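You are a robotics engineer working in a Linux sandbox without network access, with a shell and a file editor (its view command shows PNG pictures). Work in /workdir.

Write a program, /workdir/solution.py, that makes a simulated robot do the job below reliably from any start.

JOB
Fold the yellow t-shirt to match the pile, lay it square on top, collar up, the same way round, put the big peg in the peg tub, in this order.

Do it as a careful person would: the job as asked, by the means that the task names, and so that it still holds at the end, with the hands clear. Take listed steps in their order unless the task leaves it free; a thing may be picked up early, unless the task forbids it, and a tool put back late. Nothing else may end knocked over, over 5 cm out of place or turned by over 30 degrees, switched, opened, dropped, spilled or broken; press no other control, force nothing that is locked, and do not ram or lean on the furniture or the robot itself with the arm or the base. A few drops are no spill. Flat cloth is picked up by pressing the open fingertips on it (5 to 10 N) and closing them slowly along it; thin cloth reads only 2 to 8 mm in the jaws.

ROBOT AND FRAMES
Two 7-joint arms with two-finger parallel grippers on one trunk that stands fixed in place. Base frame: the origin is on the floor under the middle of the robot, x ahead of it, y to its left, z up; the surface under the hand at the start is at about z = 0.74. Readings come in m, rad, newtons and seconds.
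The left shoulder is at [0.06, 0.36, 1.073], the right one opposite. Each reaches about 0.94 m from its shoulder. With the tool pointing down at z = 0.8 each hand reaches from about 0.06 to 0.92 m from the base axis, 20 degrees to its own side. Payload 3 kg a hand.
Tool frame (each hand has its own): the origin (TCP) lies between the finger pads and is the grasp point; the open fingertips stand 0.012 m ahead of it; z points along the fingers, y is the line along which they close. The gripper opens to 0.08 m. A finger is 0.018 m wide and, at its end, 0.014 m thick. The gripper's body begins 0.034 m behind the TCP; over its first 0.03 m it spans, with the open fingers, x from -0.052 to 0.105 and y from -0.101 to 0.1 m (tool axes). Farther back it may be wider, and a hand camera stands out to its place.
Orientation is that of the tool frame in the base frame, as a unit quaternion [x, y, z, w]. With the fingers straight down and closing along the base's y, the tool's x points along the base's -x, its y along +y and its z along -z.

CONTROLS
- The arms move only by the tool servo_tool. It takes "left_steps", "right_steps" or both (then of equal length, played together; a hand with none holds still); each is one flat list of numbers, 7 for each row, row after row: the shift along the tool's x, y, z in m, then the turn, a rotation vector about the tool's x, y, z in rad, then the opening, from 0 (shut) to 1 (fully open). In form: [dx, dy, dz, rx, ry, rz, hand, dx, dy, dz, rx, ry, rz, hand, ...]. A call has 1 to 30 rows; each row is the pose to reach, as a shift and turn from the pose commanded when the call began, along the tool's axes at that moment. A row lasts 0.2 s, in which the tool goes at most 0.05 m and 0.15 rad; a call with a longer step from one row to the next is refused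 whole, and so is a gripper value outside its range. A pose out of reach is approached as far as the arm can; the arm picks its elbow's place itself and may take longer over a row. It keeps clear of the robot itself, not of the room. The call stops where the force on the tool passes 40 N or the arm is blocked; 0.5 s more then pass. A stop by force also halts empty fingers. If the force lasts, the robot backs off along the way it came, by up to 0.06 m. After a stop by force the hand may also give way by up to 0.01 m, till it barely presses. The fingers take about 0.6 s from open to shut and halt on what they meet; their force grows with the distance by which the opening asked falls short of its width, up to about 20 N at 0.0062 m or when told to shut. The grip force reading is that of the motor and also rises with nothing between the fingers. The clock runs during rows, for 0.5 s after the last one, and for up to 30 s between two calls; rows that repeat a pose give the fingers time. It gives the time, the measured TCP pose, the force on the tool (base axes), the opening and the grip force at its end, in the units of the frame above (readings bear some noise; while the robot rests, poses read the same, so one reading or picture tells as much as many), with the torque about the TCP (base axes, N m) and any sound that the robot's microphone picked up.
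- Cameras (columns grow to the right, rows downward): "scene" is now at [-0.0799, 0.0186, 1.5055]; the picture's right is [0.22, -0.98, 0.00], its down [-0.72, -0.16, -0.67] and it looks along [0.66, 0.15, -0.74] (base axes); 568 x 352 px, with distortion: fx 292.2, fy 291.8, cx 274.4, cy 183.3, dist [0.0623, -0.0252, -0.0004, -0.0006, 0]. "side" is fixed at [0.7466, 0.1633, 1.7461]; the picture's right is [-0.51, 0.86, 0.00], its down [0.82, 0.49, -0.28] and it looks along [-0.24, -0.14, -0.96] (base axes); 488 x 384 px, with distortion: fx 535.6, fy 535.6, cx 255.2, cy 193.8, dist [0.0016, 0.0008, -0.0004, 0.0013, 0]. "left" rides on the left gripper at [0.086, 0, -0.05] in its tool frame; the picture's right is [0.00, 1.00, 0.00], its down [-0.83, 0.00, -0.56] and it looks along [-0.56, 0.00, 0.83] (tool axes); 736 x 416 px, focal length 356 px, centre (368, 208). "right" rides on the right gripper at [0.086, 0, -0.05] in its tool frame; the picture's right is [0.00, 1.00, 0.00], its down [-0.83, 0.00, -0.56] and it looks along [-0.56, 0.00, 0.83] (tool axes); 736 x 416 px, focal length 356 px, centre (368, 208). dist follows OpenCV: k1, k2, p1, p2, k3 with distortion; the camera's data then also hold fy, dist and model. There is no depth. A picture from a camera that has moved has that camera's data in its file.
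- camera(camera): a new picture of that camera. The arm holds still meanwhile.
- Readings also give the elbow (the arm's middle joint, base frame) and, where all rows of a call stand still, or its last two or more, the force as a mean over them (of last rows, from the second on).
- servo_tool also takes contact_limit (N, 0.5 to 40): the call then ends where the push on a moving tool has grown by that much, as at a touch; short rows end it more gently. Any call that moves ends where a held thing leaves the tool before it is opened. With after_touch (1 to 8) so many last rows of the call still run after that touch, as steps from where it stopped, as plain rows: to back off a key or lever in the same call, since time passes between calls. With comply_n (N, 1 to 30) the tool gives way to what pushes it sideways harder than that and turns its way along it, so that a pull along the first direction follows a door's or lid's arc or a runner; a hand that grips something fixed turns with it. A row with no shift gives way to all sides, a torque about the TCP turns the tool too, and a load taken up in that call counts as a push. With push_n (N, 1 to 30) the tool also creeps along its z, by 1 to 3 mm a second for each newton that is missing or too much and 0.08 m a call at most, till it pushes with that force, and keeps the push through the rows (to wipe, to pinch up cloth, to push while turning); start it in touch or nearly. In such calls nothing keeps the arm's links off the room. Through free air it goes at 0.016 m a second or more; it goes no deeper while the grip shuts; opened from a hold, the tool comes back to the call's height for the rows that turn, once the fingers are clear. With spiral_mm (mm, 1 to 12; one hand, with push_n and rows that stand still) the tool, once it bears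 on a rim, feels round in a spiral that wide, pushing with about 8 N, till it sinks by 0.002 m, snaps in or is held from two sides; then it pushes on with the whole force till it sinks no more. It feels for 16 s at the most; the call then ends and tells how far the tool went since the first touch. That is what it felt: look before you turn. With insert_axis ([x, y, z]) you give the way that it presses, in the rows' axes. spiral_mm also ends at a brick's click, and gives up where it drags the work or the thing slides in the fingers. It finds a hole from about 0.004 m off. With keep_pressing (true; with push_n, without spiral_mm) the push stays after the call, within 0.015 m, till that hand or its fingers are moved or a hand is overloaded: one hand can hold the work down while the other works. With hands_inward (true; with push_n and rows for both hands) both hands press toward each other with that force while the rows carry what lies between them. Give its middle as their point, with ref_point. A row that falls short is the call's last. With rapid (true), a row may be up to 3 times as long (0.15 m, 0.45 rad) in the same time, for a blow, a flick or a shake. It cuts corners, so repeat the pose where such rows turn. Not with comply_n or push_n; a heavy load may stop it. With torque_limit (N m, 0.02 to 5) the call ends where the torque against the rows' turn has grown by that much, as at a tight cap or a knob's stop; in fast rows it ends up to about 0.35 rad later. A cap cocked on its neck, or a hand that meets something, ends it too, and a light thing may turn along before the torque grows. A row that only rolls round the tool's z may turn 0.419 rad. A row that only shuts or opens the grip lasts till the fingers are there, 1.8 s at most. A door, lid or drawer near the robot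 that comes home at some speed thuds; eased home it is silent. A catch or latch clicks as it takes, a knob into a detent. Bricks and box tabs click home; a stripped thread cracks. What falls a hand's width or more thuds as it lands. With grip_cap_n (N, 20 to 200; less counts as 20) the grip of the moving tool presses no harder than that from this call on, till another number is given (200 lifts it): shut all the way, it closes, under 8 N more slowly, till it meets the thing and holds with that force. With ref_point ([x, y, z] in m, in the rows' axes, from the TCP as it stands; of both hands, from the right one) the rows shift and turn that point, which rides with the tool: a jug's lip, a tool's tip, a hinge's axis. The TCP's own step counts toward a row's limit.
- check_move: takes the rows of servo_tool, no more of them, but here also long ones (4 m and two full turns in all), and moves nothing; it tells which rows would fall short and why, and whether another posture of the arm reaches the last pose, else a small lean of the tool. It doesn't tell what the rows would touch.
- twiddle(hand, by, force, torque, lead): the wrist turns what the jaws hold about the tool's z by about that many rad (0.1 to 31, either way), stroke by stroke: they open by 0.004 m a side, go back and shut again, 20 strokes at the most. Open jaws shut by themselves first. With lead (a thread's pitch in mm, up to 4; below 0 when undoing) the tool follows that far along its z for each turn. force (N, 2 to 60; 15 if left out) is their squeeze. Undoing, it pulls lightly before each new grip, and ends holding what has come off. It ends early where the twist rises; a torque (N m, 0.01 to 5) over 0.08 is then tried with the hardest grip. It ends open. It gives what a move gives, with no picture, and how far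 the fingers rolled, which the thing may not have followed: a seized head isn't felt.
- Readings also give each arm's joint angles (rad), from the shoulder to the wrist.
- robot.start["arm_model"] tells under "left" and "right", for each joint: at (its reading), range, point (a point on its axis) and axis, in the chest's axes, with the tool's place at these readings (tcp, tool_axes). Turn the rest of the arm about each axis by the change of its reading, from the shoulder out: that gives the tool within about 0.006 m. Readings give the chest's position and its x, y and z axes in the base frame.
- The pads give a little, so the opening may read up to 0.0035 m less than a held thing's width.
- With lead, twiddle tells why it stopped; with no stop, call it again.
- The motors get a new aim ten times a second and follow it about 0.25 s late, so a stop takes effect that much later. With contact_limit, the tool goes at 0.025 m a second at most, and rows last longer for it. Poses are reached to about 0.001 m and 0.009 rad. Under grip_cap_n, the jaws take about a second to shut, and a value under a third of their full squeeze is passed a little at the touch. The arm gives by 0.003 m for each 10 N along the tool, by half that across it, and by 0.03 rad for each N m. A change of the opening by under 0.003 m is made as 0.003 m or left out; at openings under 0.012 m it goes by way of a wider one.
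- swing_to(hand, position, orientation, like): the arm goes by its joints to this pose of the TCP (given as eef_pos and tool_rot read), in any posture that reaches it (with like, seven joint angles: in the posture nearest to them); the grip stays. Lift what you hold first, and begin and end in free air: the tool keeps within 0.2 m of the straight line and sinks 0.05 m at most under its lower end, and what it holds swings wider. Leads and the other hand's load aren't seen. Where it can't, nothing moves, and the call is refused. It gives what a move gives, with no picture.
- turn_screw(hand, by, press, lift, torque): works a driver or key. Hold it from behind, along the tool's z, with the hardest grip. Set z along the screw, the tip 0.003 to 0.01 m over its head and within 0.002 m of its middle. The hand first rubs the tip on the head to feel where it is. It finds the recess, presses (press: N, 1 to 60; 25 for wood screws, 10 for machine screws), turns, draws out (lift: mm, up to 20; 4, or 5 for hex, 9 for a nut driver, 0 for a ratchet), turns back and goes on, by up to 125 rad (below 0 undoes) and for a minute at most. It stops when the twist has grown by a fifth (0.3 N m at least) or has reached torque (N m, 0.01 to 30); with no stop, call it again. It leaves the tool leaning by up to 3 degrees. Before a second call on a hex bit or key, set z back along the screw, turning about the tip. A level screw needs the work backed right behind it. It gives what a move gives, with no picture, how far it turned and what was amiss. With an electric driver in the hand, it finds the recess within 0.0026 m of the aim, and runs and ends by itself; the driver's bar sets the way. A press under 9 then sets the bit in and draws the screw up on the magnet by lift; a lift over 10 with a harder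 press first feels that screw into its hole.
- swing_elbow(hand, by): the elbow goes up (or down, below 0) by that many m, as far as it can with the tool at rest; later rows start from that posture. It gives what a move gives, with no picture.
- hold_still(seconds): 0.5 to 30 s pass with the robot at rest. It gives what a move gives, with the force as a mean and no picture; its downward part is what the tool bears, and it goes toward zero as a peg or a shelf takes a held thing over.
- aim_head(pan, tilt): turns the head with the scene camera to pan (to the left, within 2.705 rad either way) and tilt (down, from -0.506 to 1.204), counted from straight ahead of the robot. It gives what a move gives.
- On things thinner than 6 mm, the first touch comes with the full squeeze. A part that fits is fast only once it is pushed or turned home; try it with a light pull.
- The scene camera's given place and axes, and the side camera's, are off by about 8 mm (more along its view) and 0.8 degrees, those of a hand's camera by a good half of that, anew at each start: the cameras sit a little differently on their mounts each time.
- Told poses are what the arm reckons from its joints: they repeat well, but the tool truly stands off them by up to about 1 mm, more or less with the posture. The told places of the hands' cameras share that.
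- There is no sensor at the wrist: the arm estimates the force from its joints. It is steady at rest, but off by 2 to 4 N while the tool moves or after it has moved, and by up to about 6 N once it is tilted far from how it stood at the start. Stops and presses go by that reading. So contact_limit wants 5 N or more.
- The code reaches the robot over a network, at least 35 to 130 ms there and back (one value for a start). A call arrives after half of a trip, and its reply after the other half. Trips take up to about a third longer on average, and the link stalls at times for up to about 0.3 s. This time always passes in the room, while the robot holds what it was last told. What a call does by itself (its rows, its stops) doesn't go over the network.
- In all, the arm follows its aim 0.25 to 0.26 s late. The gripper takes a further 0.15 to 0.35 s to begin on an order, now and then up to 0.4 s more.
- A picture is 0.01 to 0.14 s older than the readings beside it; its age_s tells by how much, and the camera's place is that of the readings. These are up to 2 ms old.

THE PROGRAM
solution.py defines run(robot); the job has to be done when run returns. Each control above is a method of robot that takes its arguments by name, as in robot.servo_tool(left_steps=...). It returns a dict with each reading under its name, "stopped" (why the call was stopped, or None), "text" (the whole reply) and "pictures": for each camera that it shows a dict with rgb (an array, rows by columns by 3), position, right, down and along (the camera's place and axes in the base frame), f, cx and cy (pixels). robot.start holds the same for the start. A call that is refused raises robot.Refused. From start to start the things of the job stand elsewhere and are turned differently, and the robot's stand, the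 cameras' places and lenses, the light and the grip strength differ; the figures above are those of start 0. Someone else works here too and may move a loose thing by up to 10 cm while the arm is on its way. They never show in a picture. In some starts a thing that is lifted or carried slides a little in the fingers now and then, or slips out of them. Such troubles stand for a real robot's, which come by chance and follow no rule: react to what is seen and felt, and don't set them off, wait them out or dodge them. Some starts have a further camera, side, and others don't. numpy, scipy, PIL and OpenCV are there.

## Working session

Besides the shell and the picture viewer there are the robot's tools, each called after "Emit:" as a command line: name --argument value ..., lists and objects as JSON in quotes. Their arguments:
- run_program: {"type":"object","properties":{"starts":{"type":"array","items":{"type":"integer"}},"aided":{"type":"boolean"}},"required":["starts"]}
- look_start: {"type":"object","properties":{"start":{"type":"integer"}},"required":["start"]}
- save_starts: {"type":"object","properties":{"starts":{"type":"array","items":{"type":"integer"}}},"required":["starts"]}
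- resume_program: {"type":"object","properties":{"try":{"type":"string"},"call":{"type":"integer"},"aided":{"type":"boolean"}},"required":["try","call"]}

Start 0 reads:
time_s: 0.0
left_eef_pos: [0.4588, 0.2798, 0.9999]
left_tool_rot: [0.0, 1.0, 0.0, 0.0]
left_force: [0.0, 0.0, 0.0]
left_ft_torque: [0.0, 0.0, 0.0]
left_opening: 0.08
left_gripper_force: 0.1
left_joint angles: [0.096, -0.33, 0.103, 2.621, 0.045, 0.85, 0.164]
left_elbow: [0.0339, 0.3539, 1.399]
right_eef_pos: [0.6181, -0.2391, 1.0007]
right_tool_rot: [0.001, 1.0, 0.0, 0.0]
right_force: [0.0, 0.0, 0.0]
right_ft_torque: [0.0, 0.0, 0.0]
right_opening: 0.08
right_gripper_force: 0.1
right_joint angles: [0.134, 0.145, 0.082, 2.073, -0.014, 0.922, 0.225]
right_elbow: [0.185, -0.336, 1.3738]
chest position: [0.0001, -0.0001, 1.0728]
chest axes: [[1.0, -0.0002, 0.0], [0.0002, 1.0, 0.0], [0.0, 0.0, 1.0]]
head pan, tilt: [0.218, 0.833]
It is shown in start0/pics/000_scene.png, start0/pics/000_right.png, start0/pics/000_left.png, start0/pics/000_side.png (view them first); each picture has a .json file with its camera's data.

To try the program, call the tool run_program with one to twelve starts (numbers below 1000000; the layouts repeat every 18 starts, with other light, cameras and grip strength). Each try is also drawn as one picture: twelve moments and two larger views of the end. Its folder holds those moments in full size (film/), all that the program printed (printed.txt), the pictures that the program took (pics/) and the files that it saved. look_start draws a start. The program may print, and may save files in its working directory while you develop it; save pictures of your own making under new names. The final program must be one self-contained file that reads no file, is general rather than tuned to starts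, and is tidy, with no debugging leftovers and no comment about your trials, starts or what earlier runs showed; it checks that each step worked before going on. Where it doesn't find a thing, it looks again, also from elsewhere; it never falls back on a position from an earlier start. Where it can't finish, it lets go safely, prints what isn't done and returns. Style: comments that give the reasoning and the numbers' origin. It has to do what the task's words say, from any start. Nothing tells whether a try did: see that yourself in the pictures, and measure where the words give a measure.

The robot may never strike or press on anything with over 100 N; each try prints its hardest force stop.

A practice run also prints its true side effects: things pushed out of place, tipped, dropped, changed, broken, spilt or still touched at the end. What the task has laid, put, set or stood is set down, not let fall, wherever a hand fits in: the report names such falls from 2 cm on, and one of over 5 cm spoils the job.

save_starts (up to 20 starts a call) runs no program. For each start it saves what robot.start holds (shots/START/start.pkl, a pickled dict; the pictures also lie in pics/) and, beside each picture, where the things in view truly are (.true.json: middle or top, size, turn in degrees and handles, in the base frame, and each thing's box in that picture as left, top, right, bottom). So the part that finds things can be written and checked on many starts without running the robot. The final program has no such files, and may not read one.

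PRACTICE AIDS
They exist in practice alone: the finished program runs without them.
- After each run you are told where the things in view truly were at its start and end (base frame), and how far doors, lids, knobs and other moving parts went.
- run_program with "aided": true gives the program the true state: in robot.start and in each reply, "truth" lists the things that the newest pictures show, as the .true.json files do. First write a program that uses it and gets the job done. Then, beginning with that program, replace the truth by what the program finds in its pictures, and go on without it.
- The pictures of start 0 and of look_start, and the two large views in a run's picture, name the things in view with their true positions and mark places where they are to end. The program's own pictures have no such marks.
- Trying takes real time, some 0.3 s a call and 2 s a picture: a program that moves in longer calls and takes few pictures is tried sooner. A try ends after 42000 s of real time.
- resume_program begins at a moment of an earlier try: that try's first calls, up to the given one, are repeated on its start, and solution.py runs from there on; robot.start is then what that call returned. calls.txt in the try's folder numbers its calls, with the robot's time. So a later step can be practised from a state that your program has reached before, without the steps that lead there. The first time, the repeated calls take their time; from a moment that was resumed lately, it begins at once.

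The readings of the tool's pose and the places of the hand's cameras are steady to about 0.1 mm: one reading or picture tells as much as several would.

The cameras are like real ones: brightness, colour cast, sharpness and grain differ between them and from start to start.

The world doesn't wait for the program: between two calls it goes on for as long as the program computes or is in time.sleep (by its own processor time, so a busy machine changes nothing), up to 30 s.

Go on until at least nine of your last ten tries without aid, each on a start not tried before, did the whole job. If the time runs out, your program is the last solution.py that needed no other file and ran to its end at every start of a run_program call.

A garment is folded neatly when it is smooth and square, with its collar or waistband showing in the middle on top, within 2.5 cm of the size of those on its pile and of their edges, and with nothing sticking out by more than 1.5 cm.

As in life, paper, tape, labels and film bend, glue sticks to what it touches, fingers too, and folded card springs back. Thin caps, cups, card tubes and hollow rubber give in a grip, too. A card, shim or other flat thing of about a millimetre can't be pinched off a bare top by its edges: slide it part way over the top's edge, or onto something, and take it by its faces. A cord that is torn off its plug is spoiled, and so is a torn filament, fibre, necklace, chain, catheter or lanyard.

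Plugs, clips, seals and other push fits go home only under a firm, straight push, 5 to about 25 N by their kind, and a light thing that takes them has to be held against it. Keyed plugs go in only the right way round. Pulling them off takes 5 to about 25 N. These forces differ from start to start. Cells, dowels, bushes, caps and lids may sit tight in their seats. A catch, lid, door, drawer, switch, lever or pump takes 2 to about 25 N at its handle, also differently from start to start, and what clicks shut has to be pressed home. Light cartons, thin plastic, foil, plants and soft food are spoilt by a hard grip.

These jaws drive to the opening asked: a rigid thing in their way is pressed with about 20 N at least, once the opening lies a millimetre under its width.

```bash
cd /workdir; ls -laR . | head -50; for f in start0/pics/*.json; do echo $f; cat $f; echo; done; nproc; free -g; python3 -c "import numpy, scipy, cv2, PIL, sys; print(sys.version, numpy.__version__, scipy.__version__, cv2.__version__)"; pip list 2>/dev/null
```

```text
.:
total 16
drwxr-xr-x  4 agent agent 4096 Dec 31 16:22 .
drwxr-xr-x 22 root  root  4096 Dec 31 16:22 ..
drwxr-xr-x  2 agent agent 4096 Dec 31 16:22 pics
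drwxr-xr-x  3 agent agent 4096 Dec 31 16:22 start0

./pics:
total 8
drwxr-xr-x 2 agent agent 4096 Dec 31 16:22 .
drwxr-xr-x 4 agent agent 4096 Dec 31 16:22 ..

./start0:
total 12
drwxr-xr-x 3 agent agent 4096 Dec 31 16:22 .
drwxr-xr-x 4 agent agent 4096 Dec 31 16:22 ..
drwxr-xr-x 2 agent agent 4096 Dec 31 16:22 pics

./start0/pics:
total 1212
drwxr-xr-x 2 agent agent   4096 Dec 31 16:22 .
drwxr-xr-x 3 agent agent   4096 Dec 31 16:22 ..
-rw-r--r-- 1 agent agent    195 Jan  1  1970 000_left.json
-rw-r--r-- 1 agent agent 351222 Jan  1  1970 000_left.png
-rw-r--r-- 1 agent agent    196 Jan  1  1970 000_right.json
-rw-r--r-- 1 agent agent 287227 Jan  1  1970 000_right.png
-rw-r--r-- 1 agent agent    276 Jan  1  1970 000_scene.json
-rw-r--r-- 1 agent agent 315697 Jan  1  1970 000_scene.png
-rw-r--r-- 1 agent agent    275 Jan  1  1970 000_side.json
-rw-r--r-- 1 agent agent 250307 Jan  1  1970 000_side.png
start0/pics/000_left.json
{"position": [0.3727, 0.2799, 1.0503], "right": [-0.0011, 1.0, 0.0003], "down": [0.8275, 0.0008, 0.5615], "along": [0.5615, 0.0008, -0.8275], "f": 355.9, "cx": 368.0, "cy": 208.0, "age_s": 0.029}
start0/pics/000_right.json
{"position": [0.5324, -0.2398, 1.0512], "right": [0.0005, 1.0, 0.0009], "down": [0.8274, -0.0009, 0.5616], "along": [0.5616, 0.0004, -0.8274], "f": 355.9, "cx": 368.0, "cy": 208.0, "age_s": 0.019}
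start0/pics/000_scene.json
{"position": [-0.0799, 0.0186, 1.5055], "right": [0.2164, -0.9763, 0.0], "down": [-0.7222, -0.16, -0.6729], "along": [0.657, 0.1456, -0.7397], "f": 292.2, "cx": 274.4, "cy": 183.3, "fy": 291.8, "dist": [0.0623, -0.0252, -0.0004, -0.0006, 0], "model": "radial", "age_s": 0.021}
start0/pics/000_side.json
{"position": [0.7466, 0.1633, 1.7461], "right": [-0.5102, 0.8601, 0.0], "down": [0.8248, 0.4893, -0.2834], "along": [-0.2438, -0.1446, -0.959], "f": 535.6, "cx": 255.2, "cy": 193.8, "fy": 535.6, "dist": [0.0016, 0.0008, -0.0004, 0.0013, 0], "model": "radial", "age_s": 0.018}
2
               total        used        free      shared  buff/cache   available
Mem:               3           0           3           0           0           3
Swap:              0           0           0
3.13.15 (main, Aug  5 2026, 12:25:43) [GCC 15.3.0] 2.3.5 1.16.1 4.12.0
```

View /workdir/start0/pics/000_scene.png

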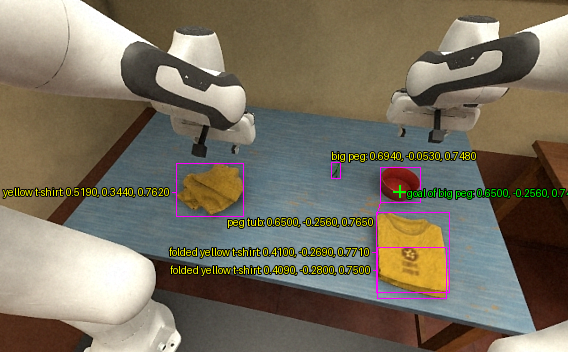

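View /workdir/start0/pics/000_side.png

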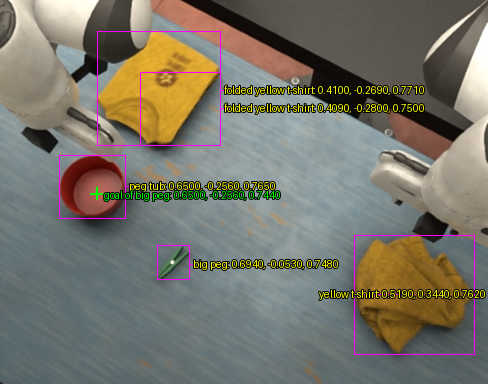

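View /workdir/start0/pics/000_left.png

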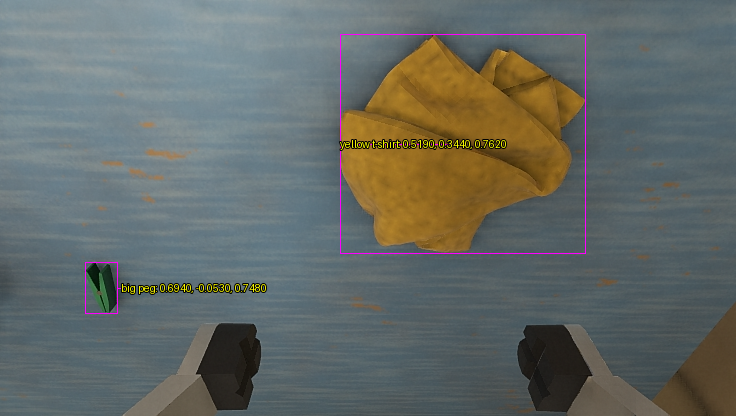

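View /workdir/start0/pics/000_right.png

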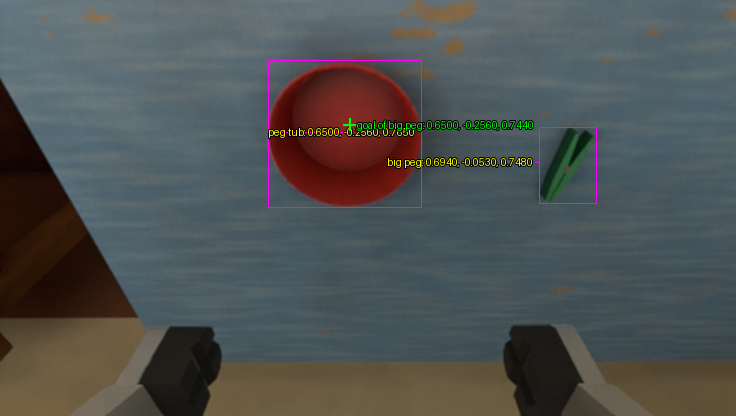

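Emit:
save_starts --starts '[0,1,2,3,4,5,6,7,8,9,10,11,12,13,14,15,16,17]'

```text
shots/0: start.pkl, pics/000_scene.true.json, pics/000_right.true.json, pics/000_left.true.json, pics/000_side.true.json
shots/1: start.pkl, pics/000_scene.true.json, pics/000_right.true.json, pics/000_left.true.json, pics/000_side.true.json
shots/2: start.pkl, pics/000_scene.true.json, pics/000_right.true.json, pics/000_left.true.json, pics/000_side.true.json
shots/3: start.pkl, pics/000_scene.true.json, pics/000_right.true.json, pics/000_left.true.json, pics/000_side.true.json
shots/4: start.pkl, pics/000_scene.true.json, pics/000_right.true.json, pics/000_left.true.json, pics/000_side.true.json
shots/5: start.pkl, pics/000_scene.true.json, pics/000_right.true.json, pics/000_left.true.json, pics/000_side.true.json
shots/6: start.pkl, pics/000_scene.true.json, pics/000_right.true.json, pics/000_left.true.json, pics/000_side.true.json
shots/7: start.pkl, pics/000_scene.true.json, pics/000_right.true.json, pics/000_left.true.json, pics/000_side.true.json
shots/8: start.pkl, pics/000_scene.true.json, pics/000_right.true.json, pics/000_left.true.json, pics/000_side.true.json
shots/9: start.pkl, pics/000_scene.true.json, pics/000_right.true.json, pics/000_left.true.json, pics/000_side.true.json
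shots/10: start.pkl, pics/000_scene.true.json, pics/000_right.true.json, pics/000_left.true.json, pics/000_side.true.json
shots/11: start.pkl, pics/000_scene.true.json, pics/000_right.true.json, pics/000_left.true.json, pics/000_side.true.json
shots/12: start.pkl, pics/000_scene.true.json, pics/000_right.true.json, pics/000_left.true.json, pics/000_side.true.json
shots/13: start.pkl, pics/000_scene.true.json, pics/000_right.true.json, pics/000_left.true.json, pics/000_side.true.json
shots/14: start.pkl, pics/000_scene.true.json, pics/000_right.true.json, pics/000_left.true.json, pics/000_side.true.json
shots/15: start.pkl, pics/000_scene.true.json, pics/000_right.true.json, pics/000_left.true.json, pics/000_side.true.json
shots/16: start.pkl, pics/000_scene.true.json, pics/000_right.true.json, pics/000_left.true.json, pics/000_side.true.json
shots/17: start.pkl, pics/000_scene.true.json, pics/000_right.true.json, pics/000_left.true.json, pics/000_side.true.json
```

```bash
cd /workdir; ls shots/0 shots/0/pics shots/1/pics; cat shots/0/pics/000_scene.true.json; echo; python3 -c "
import pickle
d=pickle.load(open('shots/0/start.pkl','rb'))
for k,v in d.items():
    if k=='pictures':
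        for c,p in v.items(): print(c,{a:(b if a!='rgb' else b.shape) for a,b in p.items()})
    else: print(k,':',v)
"
mkdir -p dev; cat > dev/mont.py <<'E'
import cv2, numpy as np
def mont(ims, cols, w=None, h=None, labels=None):
    if w is None: h,w=ims[0].shape[:2]
    rows=(len(ims)+cols-1)//cols
    M=np.zeros((rows*h,cols*w,3),np.uint8)
    for i,im in enumerate(ims):
        if im.ndim==2: im=np.dstack([im]*3)
        s=min(w/im.shape[1],h/im.shape[0])
        im=cv2.resize(im,(int(im.shape[1]*s),int(im.shape[0]*s)),interpolation=cv2.INTER_AREA if s<1 else cv2.INTER_CUBIC)
        if labels: cv2.putText(im,str(labels[i]),(4,18),0,0.6,(255,255,255),2)
        M[(i//cols)*h:(i//cols)*h+im.shape[0],(i%cols)*w:(i%cols)*w+im.shape[1]]=im
    return M
E
cd dev; python3 -c "
from mont import *
for k in range(2):
    ims=[cv2.imread(f'../shots/{i}/pics/000_scene.png') for i in range(9*k,9*k+9)]
    cv2.imwrite(f'../pics/scenes{k}.png',mont(ims,3,568,352,list(range(9*k,9*k+9))))
"
```

```text
shots/0:
pics
start.pkl

shots/0/pics:
000_left.json
000_left.png
000_left.true.json
000_right.json
000_right.png
000_right.true.json
000_scene.json
000_scene.png
000_scene.true.json
000_side.json
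000_side.png
000_side.true.json

shots/1/pics:
000_left.json
000_left.png
000_left.true.json
000_right.json
000_right.png
000_right.true.json
000_scene.json
000_scene.png
000_scene.true.json
000_side.json
000_side.png
000_side.true.json
{"time_s": 0.0, "things": [{"name": "yellow t-shirt", "centre": [0.519, 0.344, 0.762], "corners": [[0.624, 0.38, 0.75], [0.458, 0.457, 0.745], [0.41, 0.321, 0.755], [0.527, 0.249, 0.757]], "top_z": 0.805, "own_corners": [[0.47, 0.318, 0.743], [0.523, 0.35, 0.742], [0.555, 0.283, 0.741], [0.47, 0.456, 0.742]], "lies_open": 0.22, "neck": [0.563, 0.381, 0.742], "box": [176, 163, 243, 216]}, {"name": "big peg", "centre": [0.694, -0.053, 0.748], "size": [0.072, 0.02, 0.016], "yaw": -11.0, "tilt": 0, "foot_top_z": [0.74, 0.756], "box": [331, 162, 340, 178]}, {"name": "peg tub", "top": [0.65, -0.256, 0.744], "size": [0.075, 0.075], "yaw": 26.0}, {"name": "peg tub", "centre": [0.65, -0.256, 0.765], "size": [0.12, 0.12, 0.05], "yaw": 26.0, "tilt": 0, "foot_top_z": [0.74, 0.79], "box": [380, 167, 420, 202]}, {"name": "folded yellow t-shirt", "centre": [0.41, -0.269, 0.771], "size": [0.189, 0.229, 0.021], "yaw": -92.0, "tilt": 0, "foot_top_z": [0.761, 0.782], "box": [376, 212, 449, 292]}, {"name": "folded yellow t-shirt", "centre": [0.409, -0.28, 0.75], "size": [0.189, 0.229, 0.021], "yaw": -95.0, "tilt": 0, "foot_top_z": [0.738, 0.762], "box": [377, 247, 446, 298]}]}
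stopped : None
text : time_s: 0.0
left_eef_pos: [0.4588, 0.2798, 0.9999]
left_tool_rot: [0.0, 1.0, 0.0, 0.0]
left_force: [0.0, 0.0, 0.0]
left_ft_torque: [0.0, 0.0, 0.0]
left_opening: 0.08
left_gripper_force: 0.1
left_joint angles: [0.096, -0.33, 0.103, 2.621, 0.045, 0.85, 0.164]
left_elbow: [0.0339, 0.3539, 1.399]
right_eef_pos: [0.6181, -0.2391, 1.0007]
right_tool_rot: [0.001, 1.0, 0.0, 0.0]
right_force: [0.0, 0.0, 0.0]
right_ft_torque: [0.0, 0.0, 0.0]
right_opening: 0.08
right_gripper_force: 0.1
right_joint angles: [0.134, 0.145, 0.082, 2.073, -0.014, 0.922, 0.225]
right_elbow: [0.185, -0.336, 1.3738]
chest position: [0.0001, -0.0001, 1.0728]
chest axes: [[1.0, -0.0002, 0.0], [0.0002, 1.0, 0.0], [0.0, 0.0, 1.0]]
head pan, tilt: [0.218, 0.833]
time_s : 0.0
left_eef_pos : [0.4588, 0.2798, 0.9999]
left_tool_rot : [0.0, 1.0, 0.0, 0.0]
left_force : [0.0, 0.0, 0.0]
left_ft_torque : [0.0, 0.0, 0.0]
left_opening : 0.08
left_gripper_force : 0.1
left_joint angles : [0.096, -0.33, 0.103, 2.621, 0.045, 0.85, 0.164]
left_elbow : [0.0339, 0.3539, 1.399]
right_eef_pos : [0.6181, -0.2391, 1.0007]
right_tool_rot : [0.001, 1.0, 0.0, 0.0]
right_force : [0.0, 0.0, 0.0]
right_ft_torque : [0.0, 0.0, 0.0]
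right_opening : 0.08
right_gripper_force : 0.1
right_joint angles : [0.134, 0.145, 0.082, 2.073, -0.014, 0.922, 0.225]
right_elbow : [0.185, -0.336, 1.3738]
chest position : [0.0001, -0.0001, 1.0728]
chest axes : [[1.0, -0.0002, 0.0], [0.0002, 1.0, 0.0], [0.0, 0.0, 1.0]]
head pan, tilt : [0.218, 0.833]
scene {'position': array([-0.0799,  0.0186,  1.5055]), 'right': array([ 0.2164, -0.9763,  0.    ]), 'down': array([-0.7222, -0.16  , -0.6729]), 'along': array([ 0.657 ,  0.1456, -0.7397]), 'f': 292.2, 'cx': 274.4, 'cy': 183.3, 'fy': 291.8, 'dist': array([ 0.0623, -0.0252, -0.0004, -0.0006,  0.    ]), 'model': 'radial', 'age_s': 0.021, 'rgb': (352, 568, 3)}
right {'position': array([ 0.5324, -0.2398,  1.0512]), 'right': array([5.e-04, 1.e+00, 9.e-04]), 'down': array([ 0.8274, -0.0009,  0.5616]), 'along': array([ 5.616e-01,  4.000e-04, -8.274e-01]), 'f': 355.9, 'cx': 368.0, 'cy': 208.0, 'age_s': 0.019, 'rgb': (416, 736, 3)}
left {'position': array([0.3727, 0.2799, 1.0503]), 'right': array([-1.1e-03,  1.0e+00,  3.0e-04]), 'down': array([8.275e-01, 8.000e-04, 5.615e-01]), 'along': array([ 5.615e-01,  8.000e-04, -8.275e-01]), 'f': 355.9, 'cx': 368.0, 'cy': 208.0, 'age_s': 0.029, 'rgb': (416, 736, 3)}
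side {'position': array([0.7466, 0.1633, 1.7461]), 'right': array([-0.5102,  0.8601,  0.    ]), 'down': array([ 0.8248,  0.4893, -0.2834]), 'along': array([-0.2438, -0.1446, -0.959 ]), 'f': 535.6, 'cx': 255.2, 'cy': 193.8, 'fy': 535.6, 'dist': array([ 0.0016,  0.0008, -0.0004,  0.0013,  0.    ]), 'model': 'radial', 'age_s': 0.018, 'rgb': (384, 488, 3)}
arm_model : {'left': {'at': [0.09582, -0.33057, 0.10315, 2.62148, 0.04468, 0.84928, 0.16476], 'range': [[-2.86234, 2.86234], [-1.72788, 1.72788], [-2.86234, 2.86234], [0.10472, 3.03687], [-2.86234, 2.86234], [-0.57596, 3.12414], [-3.64774, 2.07694]], 'point': [[0.06, 0.36, 0.0], [0.06, 0.36, 0.0], [-0.0421, 0.3698, 0.2989], [0.0344, 0.3539, 0.3255], [0.3719, 0.2943, 0.1338], [0.3719, 0.2943, 0.1338], [0.4588, 0.2799, 0.0269]], 'axis': [[0.0, 0.0, -1.0], [0.0958, 0.9954, 0.0], [0.3231, -0.0311, -0.9459], [0.1923, 0.9808, 0.0334], [-0.7409, 0.1227, 0.6603], [0.1633, 0.9866, -0.0001], [-0.0002, 0.0001, 1.0]], 'slides': [False, False, False, False, False, False, False], 'tcp': [0.4588, 0.2799, -0.0731], 'tool_axes': [[-1.0, -0.0006, -0.0002], [-0.0006, 1.0, -0.0001], [0.0002, -0.0001, -1.0]]}, 'right': {'at': [0.13422, 0.14573, 0.08151, 2.0738, -0.01466, 0.92241, 0.22497], 'range': [[-2.86234, 2.86234], [-1.72788, 1.72788], [-2.86234, 2.86234], [0.10472, 3.03687], [-2.86234, 2.86234], [-0.57596, 3.12414], [-3.64774, 2.07694]], 'point': [[0.06, -0.36, 0.0], [0.06, -0.36, 0.0], [0.1055, -0.3539, 0.3127], [0.1852, -0.3363, 0.3007], [0.5325, -0.2585, 0.1347], [0.5325, -0.2585, 0.1347], [0.6183, -0.2389, 0.0277]], 'axis': [[0.0, 0.0, 1.0], [-0.1339, 0.991, 0.0], [0.1439, 0.0194, 0.9894], [-0.2133, 0.9769, 0.0118], [0.7773, 0.177, -0.6037], [-0.222, 0.975, 0.0001], [0.0003, 0.0002, -1.0]], 'slides': [False, False, False, False, False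, False, False], 'tcp': [0.6184, -0.2389, -0.0723], 'tool_axes': [[-1.0, 0.0011, -0.0003], [0.0011, 1.0, 0.0002], [0.0003, 0.0002, -1.0]]}}
```

View /workdir/pics/scenes0.png

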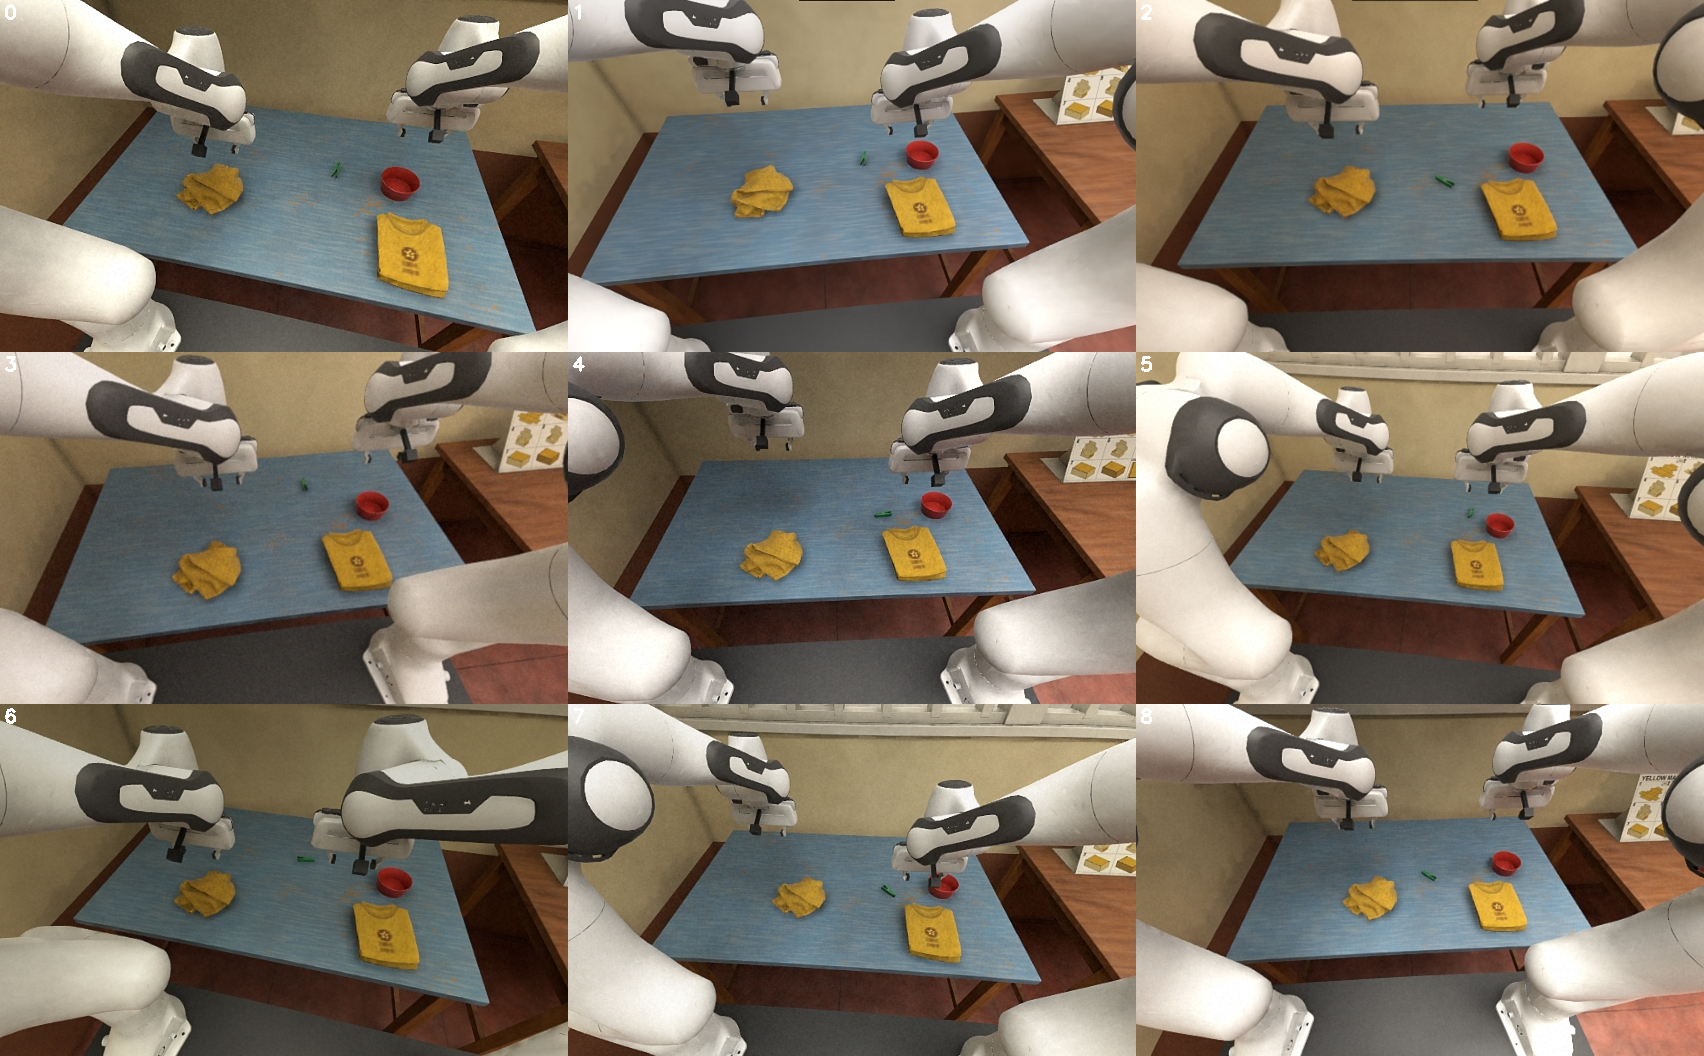

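View /workdir/pics/scenes1.png

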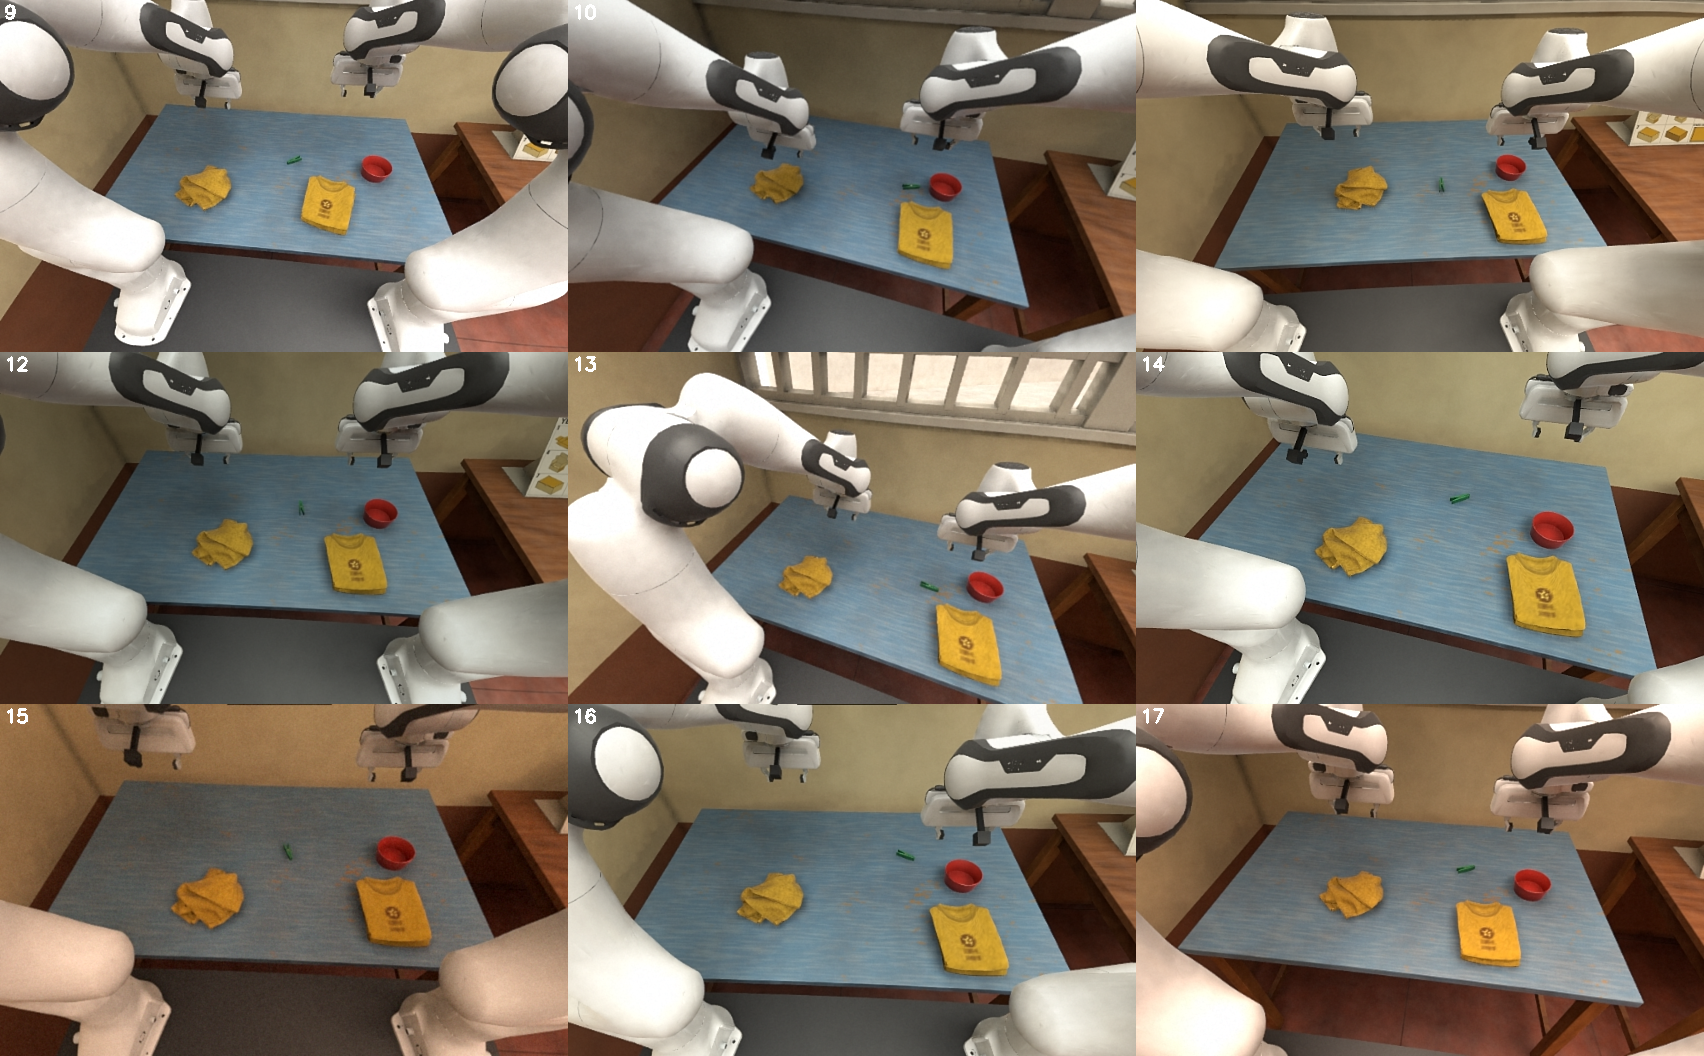

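```bash
cd /workdir; python3 -c "
import json,glob,pickle,numpy as np
for i in range(18):
    T={}
    for f in glob.glob(f'shots/{i}/pics/*.true.json'):
        for t in json.load(open(f))['things']:
            t.pop('box',None); T[(t['name'],str(t.get('centre')))]=t
    d=pickle.load(open(f'shots/{i}/start.pkl','rb'))
    print('==',i,[ (c,p['rgb'].shape[:2],round(p['f'])) for c,p in d['pictures'].items()] if 'pictures' in d else [(c,d[c]['rgb'].shape[:2],round(d[c]['f'])) for c in ('scene','side','left','right') if c in d], d['scene']['position'], d['chest position'])
    for k,t in T.items():
        if t['name']=='yellow t-shirt':
            oc=np.array(t['own_corners']); c=np.array(t['centre']); n=np.array(t['neck'])
            ang=np.degrees(np.arctan2(*(oc[3]-oc[2])[1::-1]))
            print('  shirt',t['centre'],t['top_z'],round(ang),t['lies_open'],np.round(np.linalg.norm((oc-c)[:,:2],axis=1),3),np.round(np.linalg.norm((n-c)[:2]),3))
        elif 'centre' in t: print('  ',t['name'],t['centre'],t.get('size'),t.get('yaw'),t.get('foot_top_z'))
"
```

```text
Traceback (most recent call last):
  File "<string>", line 9, in <module>
    print('==',i,[ (c,p['rgb'].shape[:2],round(p['f'])) for c,p in d['pictures'].items()] if 'pictures' in d else [(c,d[c]['rgb'].shape[:2],round(d[c]['f'])) for c in ('scene','side','left','right') if c in d], d['scene']['position'], d['chest position'])
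                                                                                                                                                                                                                   ~^^^^^^^^^
KeyError: 'scene'
```

Emit:
look_start --start 8

```text
time_s: 0.0
left_eef_pos: [0.5268, 0.1332, 1.0732]
left_tool_rot: [0.0, 1.0, 0.0, 0.0]
left_force: [0.0, 0.0, 0.0]
left_ft_torque: [0.0, 0.0, 0.0]
left_opening: 0.0799
left_gripper_force: 0.1
left_joint angles: [0.365, -0.086, 0.086, 2.164, 0.009, 1.063, 0.445]
left_elbow: [0.1091, 0.3339, 1.3948]
right_eef_pos: [0.5468, -0.3486, 1.0754]
right_tool_rot: [0.0, 1.0, 0.0, 0.0]
right_force: [0.0, 0.0, 0.0]
right_ft_torque: [0.0, 0.0, 0.0]
right_opening: 0.0799
right_gripper_force: 0.0
right_joint angles: [0.023, -0.182, 0.002, 2.265, 0.0, 1.059, 0.024]
right_elbow: [0.0838, -0.3592, 1.399]
chest position: [-0.0, 0.0001, 1.0729]
chest axes: [[1.0, -0.0002, 0.0], [0.0002, 1.0, 0.0], [0.0, 0.0, 1.0]]
head pan, tilt: [-0.047, 0.895]
pictures: runs/002_start8/pics/000_scene.png, runs/002_start8/pics/000_right.png, runs/002_start8/pics/000_left.png, runs/002_start8/pics/000_side.png
```

```bash
cd /workdir; python3 -c "
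import json,glob,pickle,numpy as np
for i in range(18):
    T={}
    for f in glob.glob(f'shots/{i}/pics/*.true.json'):
        for t in json.load(open(f))['things']:
            t.pop('box',None); T[(t['name'],str(t.get('centre')))]=t
    d=pickle.load(open(f'shots/{i}/start.pkl','rb'))
    print('==',i,[ (c,p['rgb'].shape[:2],round(p['f'])) for c,p in d['pictures'].items() if c in('scene','side')], d['pictures']['scene']['position'])
    for k,t in T.items():
        if t['name']=='yellow t-shirt':
            oc=np.array(t['own_corners']); c=np.array(t['centre']); n=np.array(t['neck'])
            ang=np.degrees(np.arctan2(*(oc[3]-oc[2])[1::-1]))
            print('  shirt',t['centre'],t['top_z'],round(ang),t['lies_open'],np.round(np.linalg.norm((oc-c)[:,:2],axis=1),3),np.round(np.linalg.norm((n-c)[:2]),3))
        elif 'centre' in t: print('  ',t['name'][:8],t['centre'],t.get('size') if i<3 else '',t.get('yaw'),t.get('foot_top_z') if i<3 else '')
"
```

```text
== 0 [('scene', (352, 568), 292), ('side', (384, 488), 536)] [-0.0799  0.0186  1.5055]
  shirt [0.519, 0.344, 0.762] 0.805 116 0.22 [0.055 0.007 0.071 0.122] 0.057
   big peg [0.694, -0.053, 0.748] [0.072, 0.02, 0.016] -11.0 [0.74, 0.756]
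   peg tub [0.65, -0.256, 0.765] [0.12, 0.12, 0.05] 26.0 [0.74, 0.79]
   folded y [0.41, -0.269, 0.771] [0.189, 0.229, 0.021] -92.0 [0.761, 0.782]
   folded y [0.409, -0.28, 0.75] [0.189, 0.229, 0.021] -95.0 [0.738, 0.762]
== 1 [('scene', (352, 568), 279), ('side', (384, 488), 364)] [-0.0799 -0.0069  1.5031]
  shirt [0.578, 0.22, 0.762] 0.805 138 0.22 [0.055 0.007 0.07  0.123] 0.059
   big peg [0.707, -0.155, 0.748] [0.072, 0.02, 0.016] -16.0 [0.74, 0.756]
   folded y [0.459, -0.298, 0.771] [0.189, 0.229, 0.021] -87.0 [0.761, 0.782]
   folded y [0.46, -0.305, 0.75] [0.189, 0.229, 0.021] -89.0 [0.738, 0.762]
   peg tub [0.68, -0.37, 0.765] [0.12, 0.12, 0.05] -90.0 [0.74, 0.79]
== 2 [('scene', (352, 568), 287), ('side', (384, 488), 407)] [-7.8700e-02 -1.1000e-03  1.5043e+00]
  shirt [0.553, 0.213, 0.762] 0.805 107 0.22 [0.056 0.006 0.071 0.123] 0.057
   big peg [0.589, -0.121, 0.748] [0.072, 0.02, 0.016] 52.0 [0.74, 0.756]
   folded y [0.467, -0.334, 0.771] [0.189, 0.229, 0.021] -84.0 [0.761, 0.782]
   peg tub [0.68, -0.42, 0.765] [0.12, 0.12, 0.05] -90.0 [0.74, 0.79]
   folded y [0.469, -0.339, 0.75] [0.189, 0.229, 0.021] -87.0 [0.738, 0.762]
== 3 [('scene', (352, 568), 264), ('side', (384, 488), 536)] [-0.0831 -0.0105  1.4992]
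  shirt [0.387, 0.136, 0.762] 0.805 96 0.22 [0.056 0.006 0.07  0.123] 0.058
   big peg [0.76, -0.246, 0.748]  -3.0 
   folded y [0.364, -0.337, 0.771]  -88.0 
   peg tub [0.58, -0.47, 0.765]  -90.0 
   folded y [0.364, -0.345, 0.75]  -91.0 
== 4 [('scene', (352, 568), 255), ('side', (384, 488), 394)] [-0.08   -0.0027  1.5025]
  shirt [0.474, 0.211, 0.762] 0.805 111 0.22 [0.056 0.007 0.071 0.122] 0.058
   big peg [0.657, -0.204, 0.748]  100.0 
   folded y [0.46, -0.277, 0.771]  -85.0 
   folded y [0.462, -0.282, 0.75]  -87.0 
   peg tub [0.68, -0.42, 0.765]  -90.0 
== 5 [('scene', (352, 568), 239), ('side', (384, 488), 469)] [-0.0769  0.0069  1.5075]
  shirt [0.539, 0.325, 0.762] 0.805 102 0.22 [0.056 0.007 0.07  0.123] 0.058
   big peg [0.831, -0.209, 0.748]  159.0 
   folded y [0.52, -0.198, 0.771]  -88.0 
   folded y [0.52, -0.205, 0.75]  -90.0 
   peg tub [0.73, -0.32, 0.765]  -90.0 
== 6 [('scene', (352, 568), 264), ('side', (384, 488), 436)] [-0.0807  0.019   1.5047]
  shirt [0.501, 0.388, 0.762] 0.805 118 0.22 [0.056 0.007 0.07  0.123] 0.057
   big peg [0.761, 0.065, 0.748]  -83.0 
   folded y [0.46, -0.225, 0.771]  -85.0 
   folded y [0.462, -0.23, 0.75]  -88.0 
== 7 [('scene', (352, 568), 240), ('side', (384, 488), 453)] [-0.0767  0.0057  1.5076]
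  shirt [0.594, 0.213, 0.762] 0.805 104 0.22 [0.056 0.008 0.07  0.123] 0.058
   big peg [0.65, -0.145, 0.748]  -138.0 
   folded y [0.459, -0.281, 0.771]  -94.0 
   folded y [0.457, -0.294, 0.75]  -97.0 
   peg tub [0.68, -0.37, 0.765]  -90.0 
== 8 [('scene', (352, 568), 228), ('side', (384, 488), 395)] [-0.0818 -0.0039  1.5002]
  shirt [0.487, 0.113, 0.762] 0.805 97 0.22 [0.056 0.006 0.07  0.122] 0.058
   big peg [0.595, -0.121, 0.748]  50.0 
   folded y [0.424, -0.367, 0.771]  -90.0 
   folded y [0.423, -0.376, 0.75]  -93.0 
   peg tub [0.63, -0.47, 0.765]  -90.0 
== 9 [('scene', (352, 568), 230), ('side', (384, 488), 464)] [-0.0835  0.0077  1.4982]
  shirt [0.433, 0.315, 0.762] 0.805 113 0.22 [0.056 0.006 0.07  0.123] 0.057
   big peg [0.616, -0.028, 0.748]  124.0 
   peg tub [0.58, -0.37, 0.765]  -90.0 
   folded y [0.402, -0.166, 0.771]  -103.0 
   folded y [0.399, -0.176, 0.75]  -106.0 
== 10 [('scene', (352, 568), 231), ('side', (384, 488), 474)] [-0.0816  0.021   1.5041]
  shirt [0.501, 0.436, 0.762] 0.805 118 0.22 [0.056 0.007 0.07  0.123] 0.057
   big peg [0.619, -0.097, 0.748]  -74.0 
   folded y [0.415, -0.152, 0.771]  -91.0 
   folded y [0.413, -0.161, 0.75]  -93.0 
   peg tub [0.63, -0.22, 0.765]  -90.0 
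== 11 [('scene', (352, 568), 237), ('side', (384, 488), 481)] [-0.0793 -0.0037  1.5036]
  shirt [0.56, 0.16, 0.762] 0.805 134 0.22 [0.056 0.007 0.07  0.123] 0.058
   big peg [0.563, -0.169, 0.748]  -4.0 
   folded y [0.403, -0.406, 0.771]  -88.0 
   folded y [0.402, -0.414, 0.75]  -90.0 
   peg tub [0.63, -0.47, 0.765]  -90.0 
== 12 [('scene', (352, 568), 244), ('side', (384, 488), 336)] [-0.0847  0.0038  1.4966]
  shirt [0.428, 0.203, 0.762] 0.805 111 0.22 [0.056 0.007 0.071 0.122] 0.058
   big peg [0.618, -0.071, 0.748]  5.0 
   folded y [0.37, -0.244, 0.771]  -87.0 
   peg tub [0.58, -0.37, 0.765]  -90.0 
   folded y [0.37, -0.251, 0.75]  -90.0 
== 13 [('scene', (352, 568), 232), ('side', (384, 488), 367)] [-0.0756  0.0294  1.5177]
  shirt [0.473, 0.352, 0.762] 0.805 130 0.22 [0.056 0.006 0.07  0.123] 0.057
   big peg [0.579, -0.128, 0.748]  -101.0 
   folded y [0.399, -0.242, 0.771]  -88.0 
   peg tub [0.63, -0.32, 0.765]  -90.0 
   folded y [0.398, -0.25, 0.75]  -91.0 
== 14 [('scene', (352, 568), 293), ('side', (384, 488), 433)] [-0.0854  0.0185  1.4983]
  shirt [0.398, 0.307, 0.762] 0.805 112 0.22 [0.056 0.006 0.07  0.123] 0.057
   big peg [0.676, 0.022, 0.748]  -56.0 
   peg tub [0.58, -0.27, 0.765]  -90.0 
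   folded y [0.367, -0.24, 0.771]  -83.0 
   folded y [0.369, -0.244, 0.75]  -86.0 
== 15 [('scene', (352, 568), 281), ('side', (384, 488), 536)] [-0.0857  0.0026  1.4953]
  shirt [0.392, 0.218, 0.762] 0.805 111 0.22 [0.055 0.007 0.071 0.123] 0.058
   big peg [0.593, -0.014, 0.748]  -164.0 
   peg tub [0.58, -0.37, 0.765]  -90.0 
   folded y [0.369, -0.32, 0.771]  -88.0 
   folded y [0.368, -0.327, 0.75]  -90.0 
== 16 [('scene', (352, 568), 280), ('side', (384, 488), 342)] [-0.0816  0.0031  1.5004]
  shirt [0.48, 0.267, 0.762] 0.805 118 0.22 [0.056 0.007 0.07  0.123] 0.057
   big peg [0.697, -0.193, 0.748]  -121.0 
   folded y [0.352, -0.332, 0.771]  -88.0 
   folded y [0.351, -0.339, 0.75]  -90.0 
   peg tub [0.58, -0.37, 0.765]  -90.0 
== 17 [('scene', (352, 568), 298), ('side', (384, 488), 352)] [-0.0765  0.0118  1.509 ]
  shirt [0.627, 0.283, 0.762] 0.805 101 0.22 [0.056 0.007 0.069 0.123] 0.058
   big peg [0.811, -0.098, 0.748]  -65.0 
   folded y [0.52, -0.155, 0.771]  -88.0 
   folded y [0.52, -0.162, 0.75]  -90.0 
   peg tub [0.73, -0.32, 0.765]  -90.0 
```

View /workdir/runs/002_start8/pics/000_scene.png

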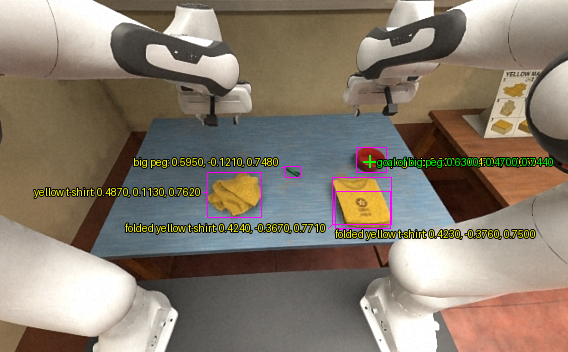

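```bash
cd /workdir; cat > dev/base.py <<'E'
import time, pickle
import numpy as np, cv2
from scipy.spatial.transform import Rotation as Rot, Slerp
HANDS=('left','right')
def down(yaw=0.0,pitch=0.0,roll=0.0):
    """tool down; yaw about z; pitch>0 swings fingers toward +x(yawed); roll>0 swings fingers toward +y (yawed)"""
    return Rot.from_euler('z',yaw)*Rot.from_euler('x',roll)*Rot.from_euler('y',-pitch)*Rot.from_quat([0,1,0,0])
class Bot:
    def __init__(s,robot):
        s.r=robot; s.last=dict(robot.start); s.open={h:min(1,max(0,robot.start[h+'_opening']/0.08)) for h in HANDS}
        for h in HANDS:
            if s.last[h+'_gripper_force']>5: s.open[h]=0.0
        s.n=0
    def upd(s,o):
        s.last.update({k:v for k,v in o.items()}); return o
    def pos(s,h): return np.array(s.last[h+'_eef_pos'])
    def rot(s,h): return Rot.from_quat(s.last[h+'_tool_rot'])
    def force(s,h): return np.array(s.last[h+'_force'])
    def rows(s,h,poses):
        p0,R0=s.pos(h),s.rot(h); out=[]
        for p,R,o in poses:
            out+=list(R0.inv().apply(np.array(p)-p0))+list((R0.inv()*R).as_rotvec())+[o]
        return [float(x) for x in out]
    def play(s,paths,**kw):
        n=len(next(iter(paths.values()))); o=None
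        for i in range(0,n,30):
            a={h+'_steps':s.rows(h,p[i:i+30]) for h,p in paths.items()}
            o=s.upd(s.r.servo_tool(**a,**kw))
            for h,p in paths.items(): s.open[h]=p[i:i+30][-1][2]
            if o['stopped']: print('STOP',o['stopped']); break
        return o
    def path(s,ways,step=0.04,turn=0.13):
        """ways: {hand:[(p,R,o),...]}"""
        cur={h:(s.pos(h),s.rot(h),s.open[h]) for h in ways}; out={h:[] for h in ways}
        for k in range(len(next(iter(ways.values())))):
            nxt={}; n=1
            for h in ways:
                w=list(ways[h][k])+[None]*2
                nxt[h]=tuple(c if v is None else v for c,v in zip(cur[h],w[:3]))
                n=max(n,int(np.ceil(np.linalg.norm(np.array(nxt[h][0])-cur[h][0])/step)),int(np.ceil((cur[h][1].inv()*nxt[h][1]).magnitude()/turn)))
            for h in ways:
                (p0,R0,o0),(p1,R1,o1)=cur[h],nxt[h]; rv=(R0.inv()*R1).as_rotvec()
                for i in range(1,n+1):
                    t=i/n; out[h].append((p0+(np.array(p1)-p0)*t,R0*Rot.from_rotvec(rv*t),o0+(o1-o0)*t))
                cur[h]=(np.array(p1,float),R1,o1)
        return out
    def go(s,step=0.04,turn=0.13,kw={},**ways):
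        ways={h:(w if isinstance(w,list) else [w]) for h,w in ways.items()}
        return s.play(s.path(ways,step,turn),**kw)
    def cam(s,c):
        o=s.upd(s.r.camera(camera=c)); return o['pictures'][c]
    def show(s,tag=''):
        L=s.last
        print(tag,'t=%.1f'%L['time_s'],*['%s p=%s F=%s o=%.4f g=%.1f |'%(h[0],np.round(L[h+'_eef_pos'],4),np.round(L[h+'_force'],1),L[h+'_opening'],L[h+'_gripper_force']) for h in HANDS],L.get('stopped'))
def truth(o,name):
    return [t for t in (o['truth']['things'] if isinstance(o['truth'],dict) else o['truth']) if t['name']==name]
E
cat > dev/e1.py <<'E'
def run(robot):
    b=Bot(robot); t0=time.time()
    print(robot.start.keys()); print(robot.start['truth'])
    import os; print(os.getcwd(), os.listdir('.'))
    o=b.go(left=([0.45,0.34,1.05],down(0,-0.6)),right=([0.42,-0.27,1.05],down(0,-0.6)))
    print(o['text']); print(o.keys(), o['pictures'].keys())
    b.cam('left'); b.cam('right')
    b.go(right=([0.55,-0.55,1.05],down(-0.8,0.5)))
    o=robot.camera(camera='right'); print(o['text'], o.keys())
    b.go(right=([0.6,-0.75,1.0],down(-0.6,0.7)))
    b.cam('right')
    b.upd(robot.aim_head(pan=-0.8,tilt=0.6)); b.cam('scene')
    print(time.time()-t0)
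E
cat dev/base.py dev/e1.py > solution.py
```

```text
(no output)
```

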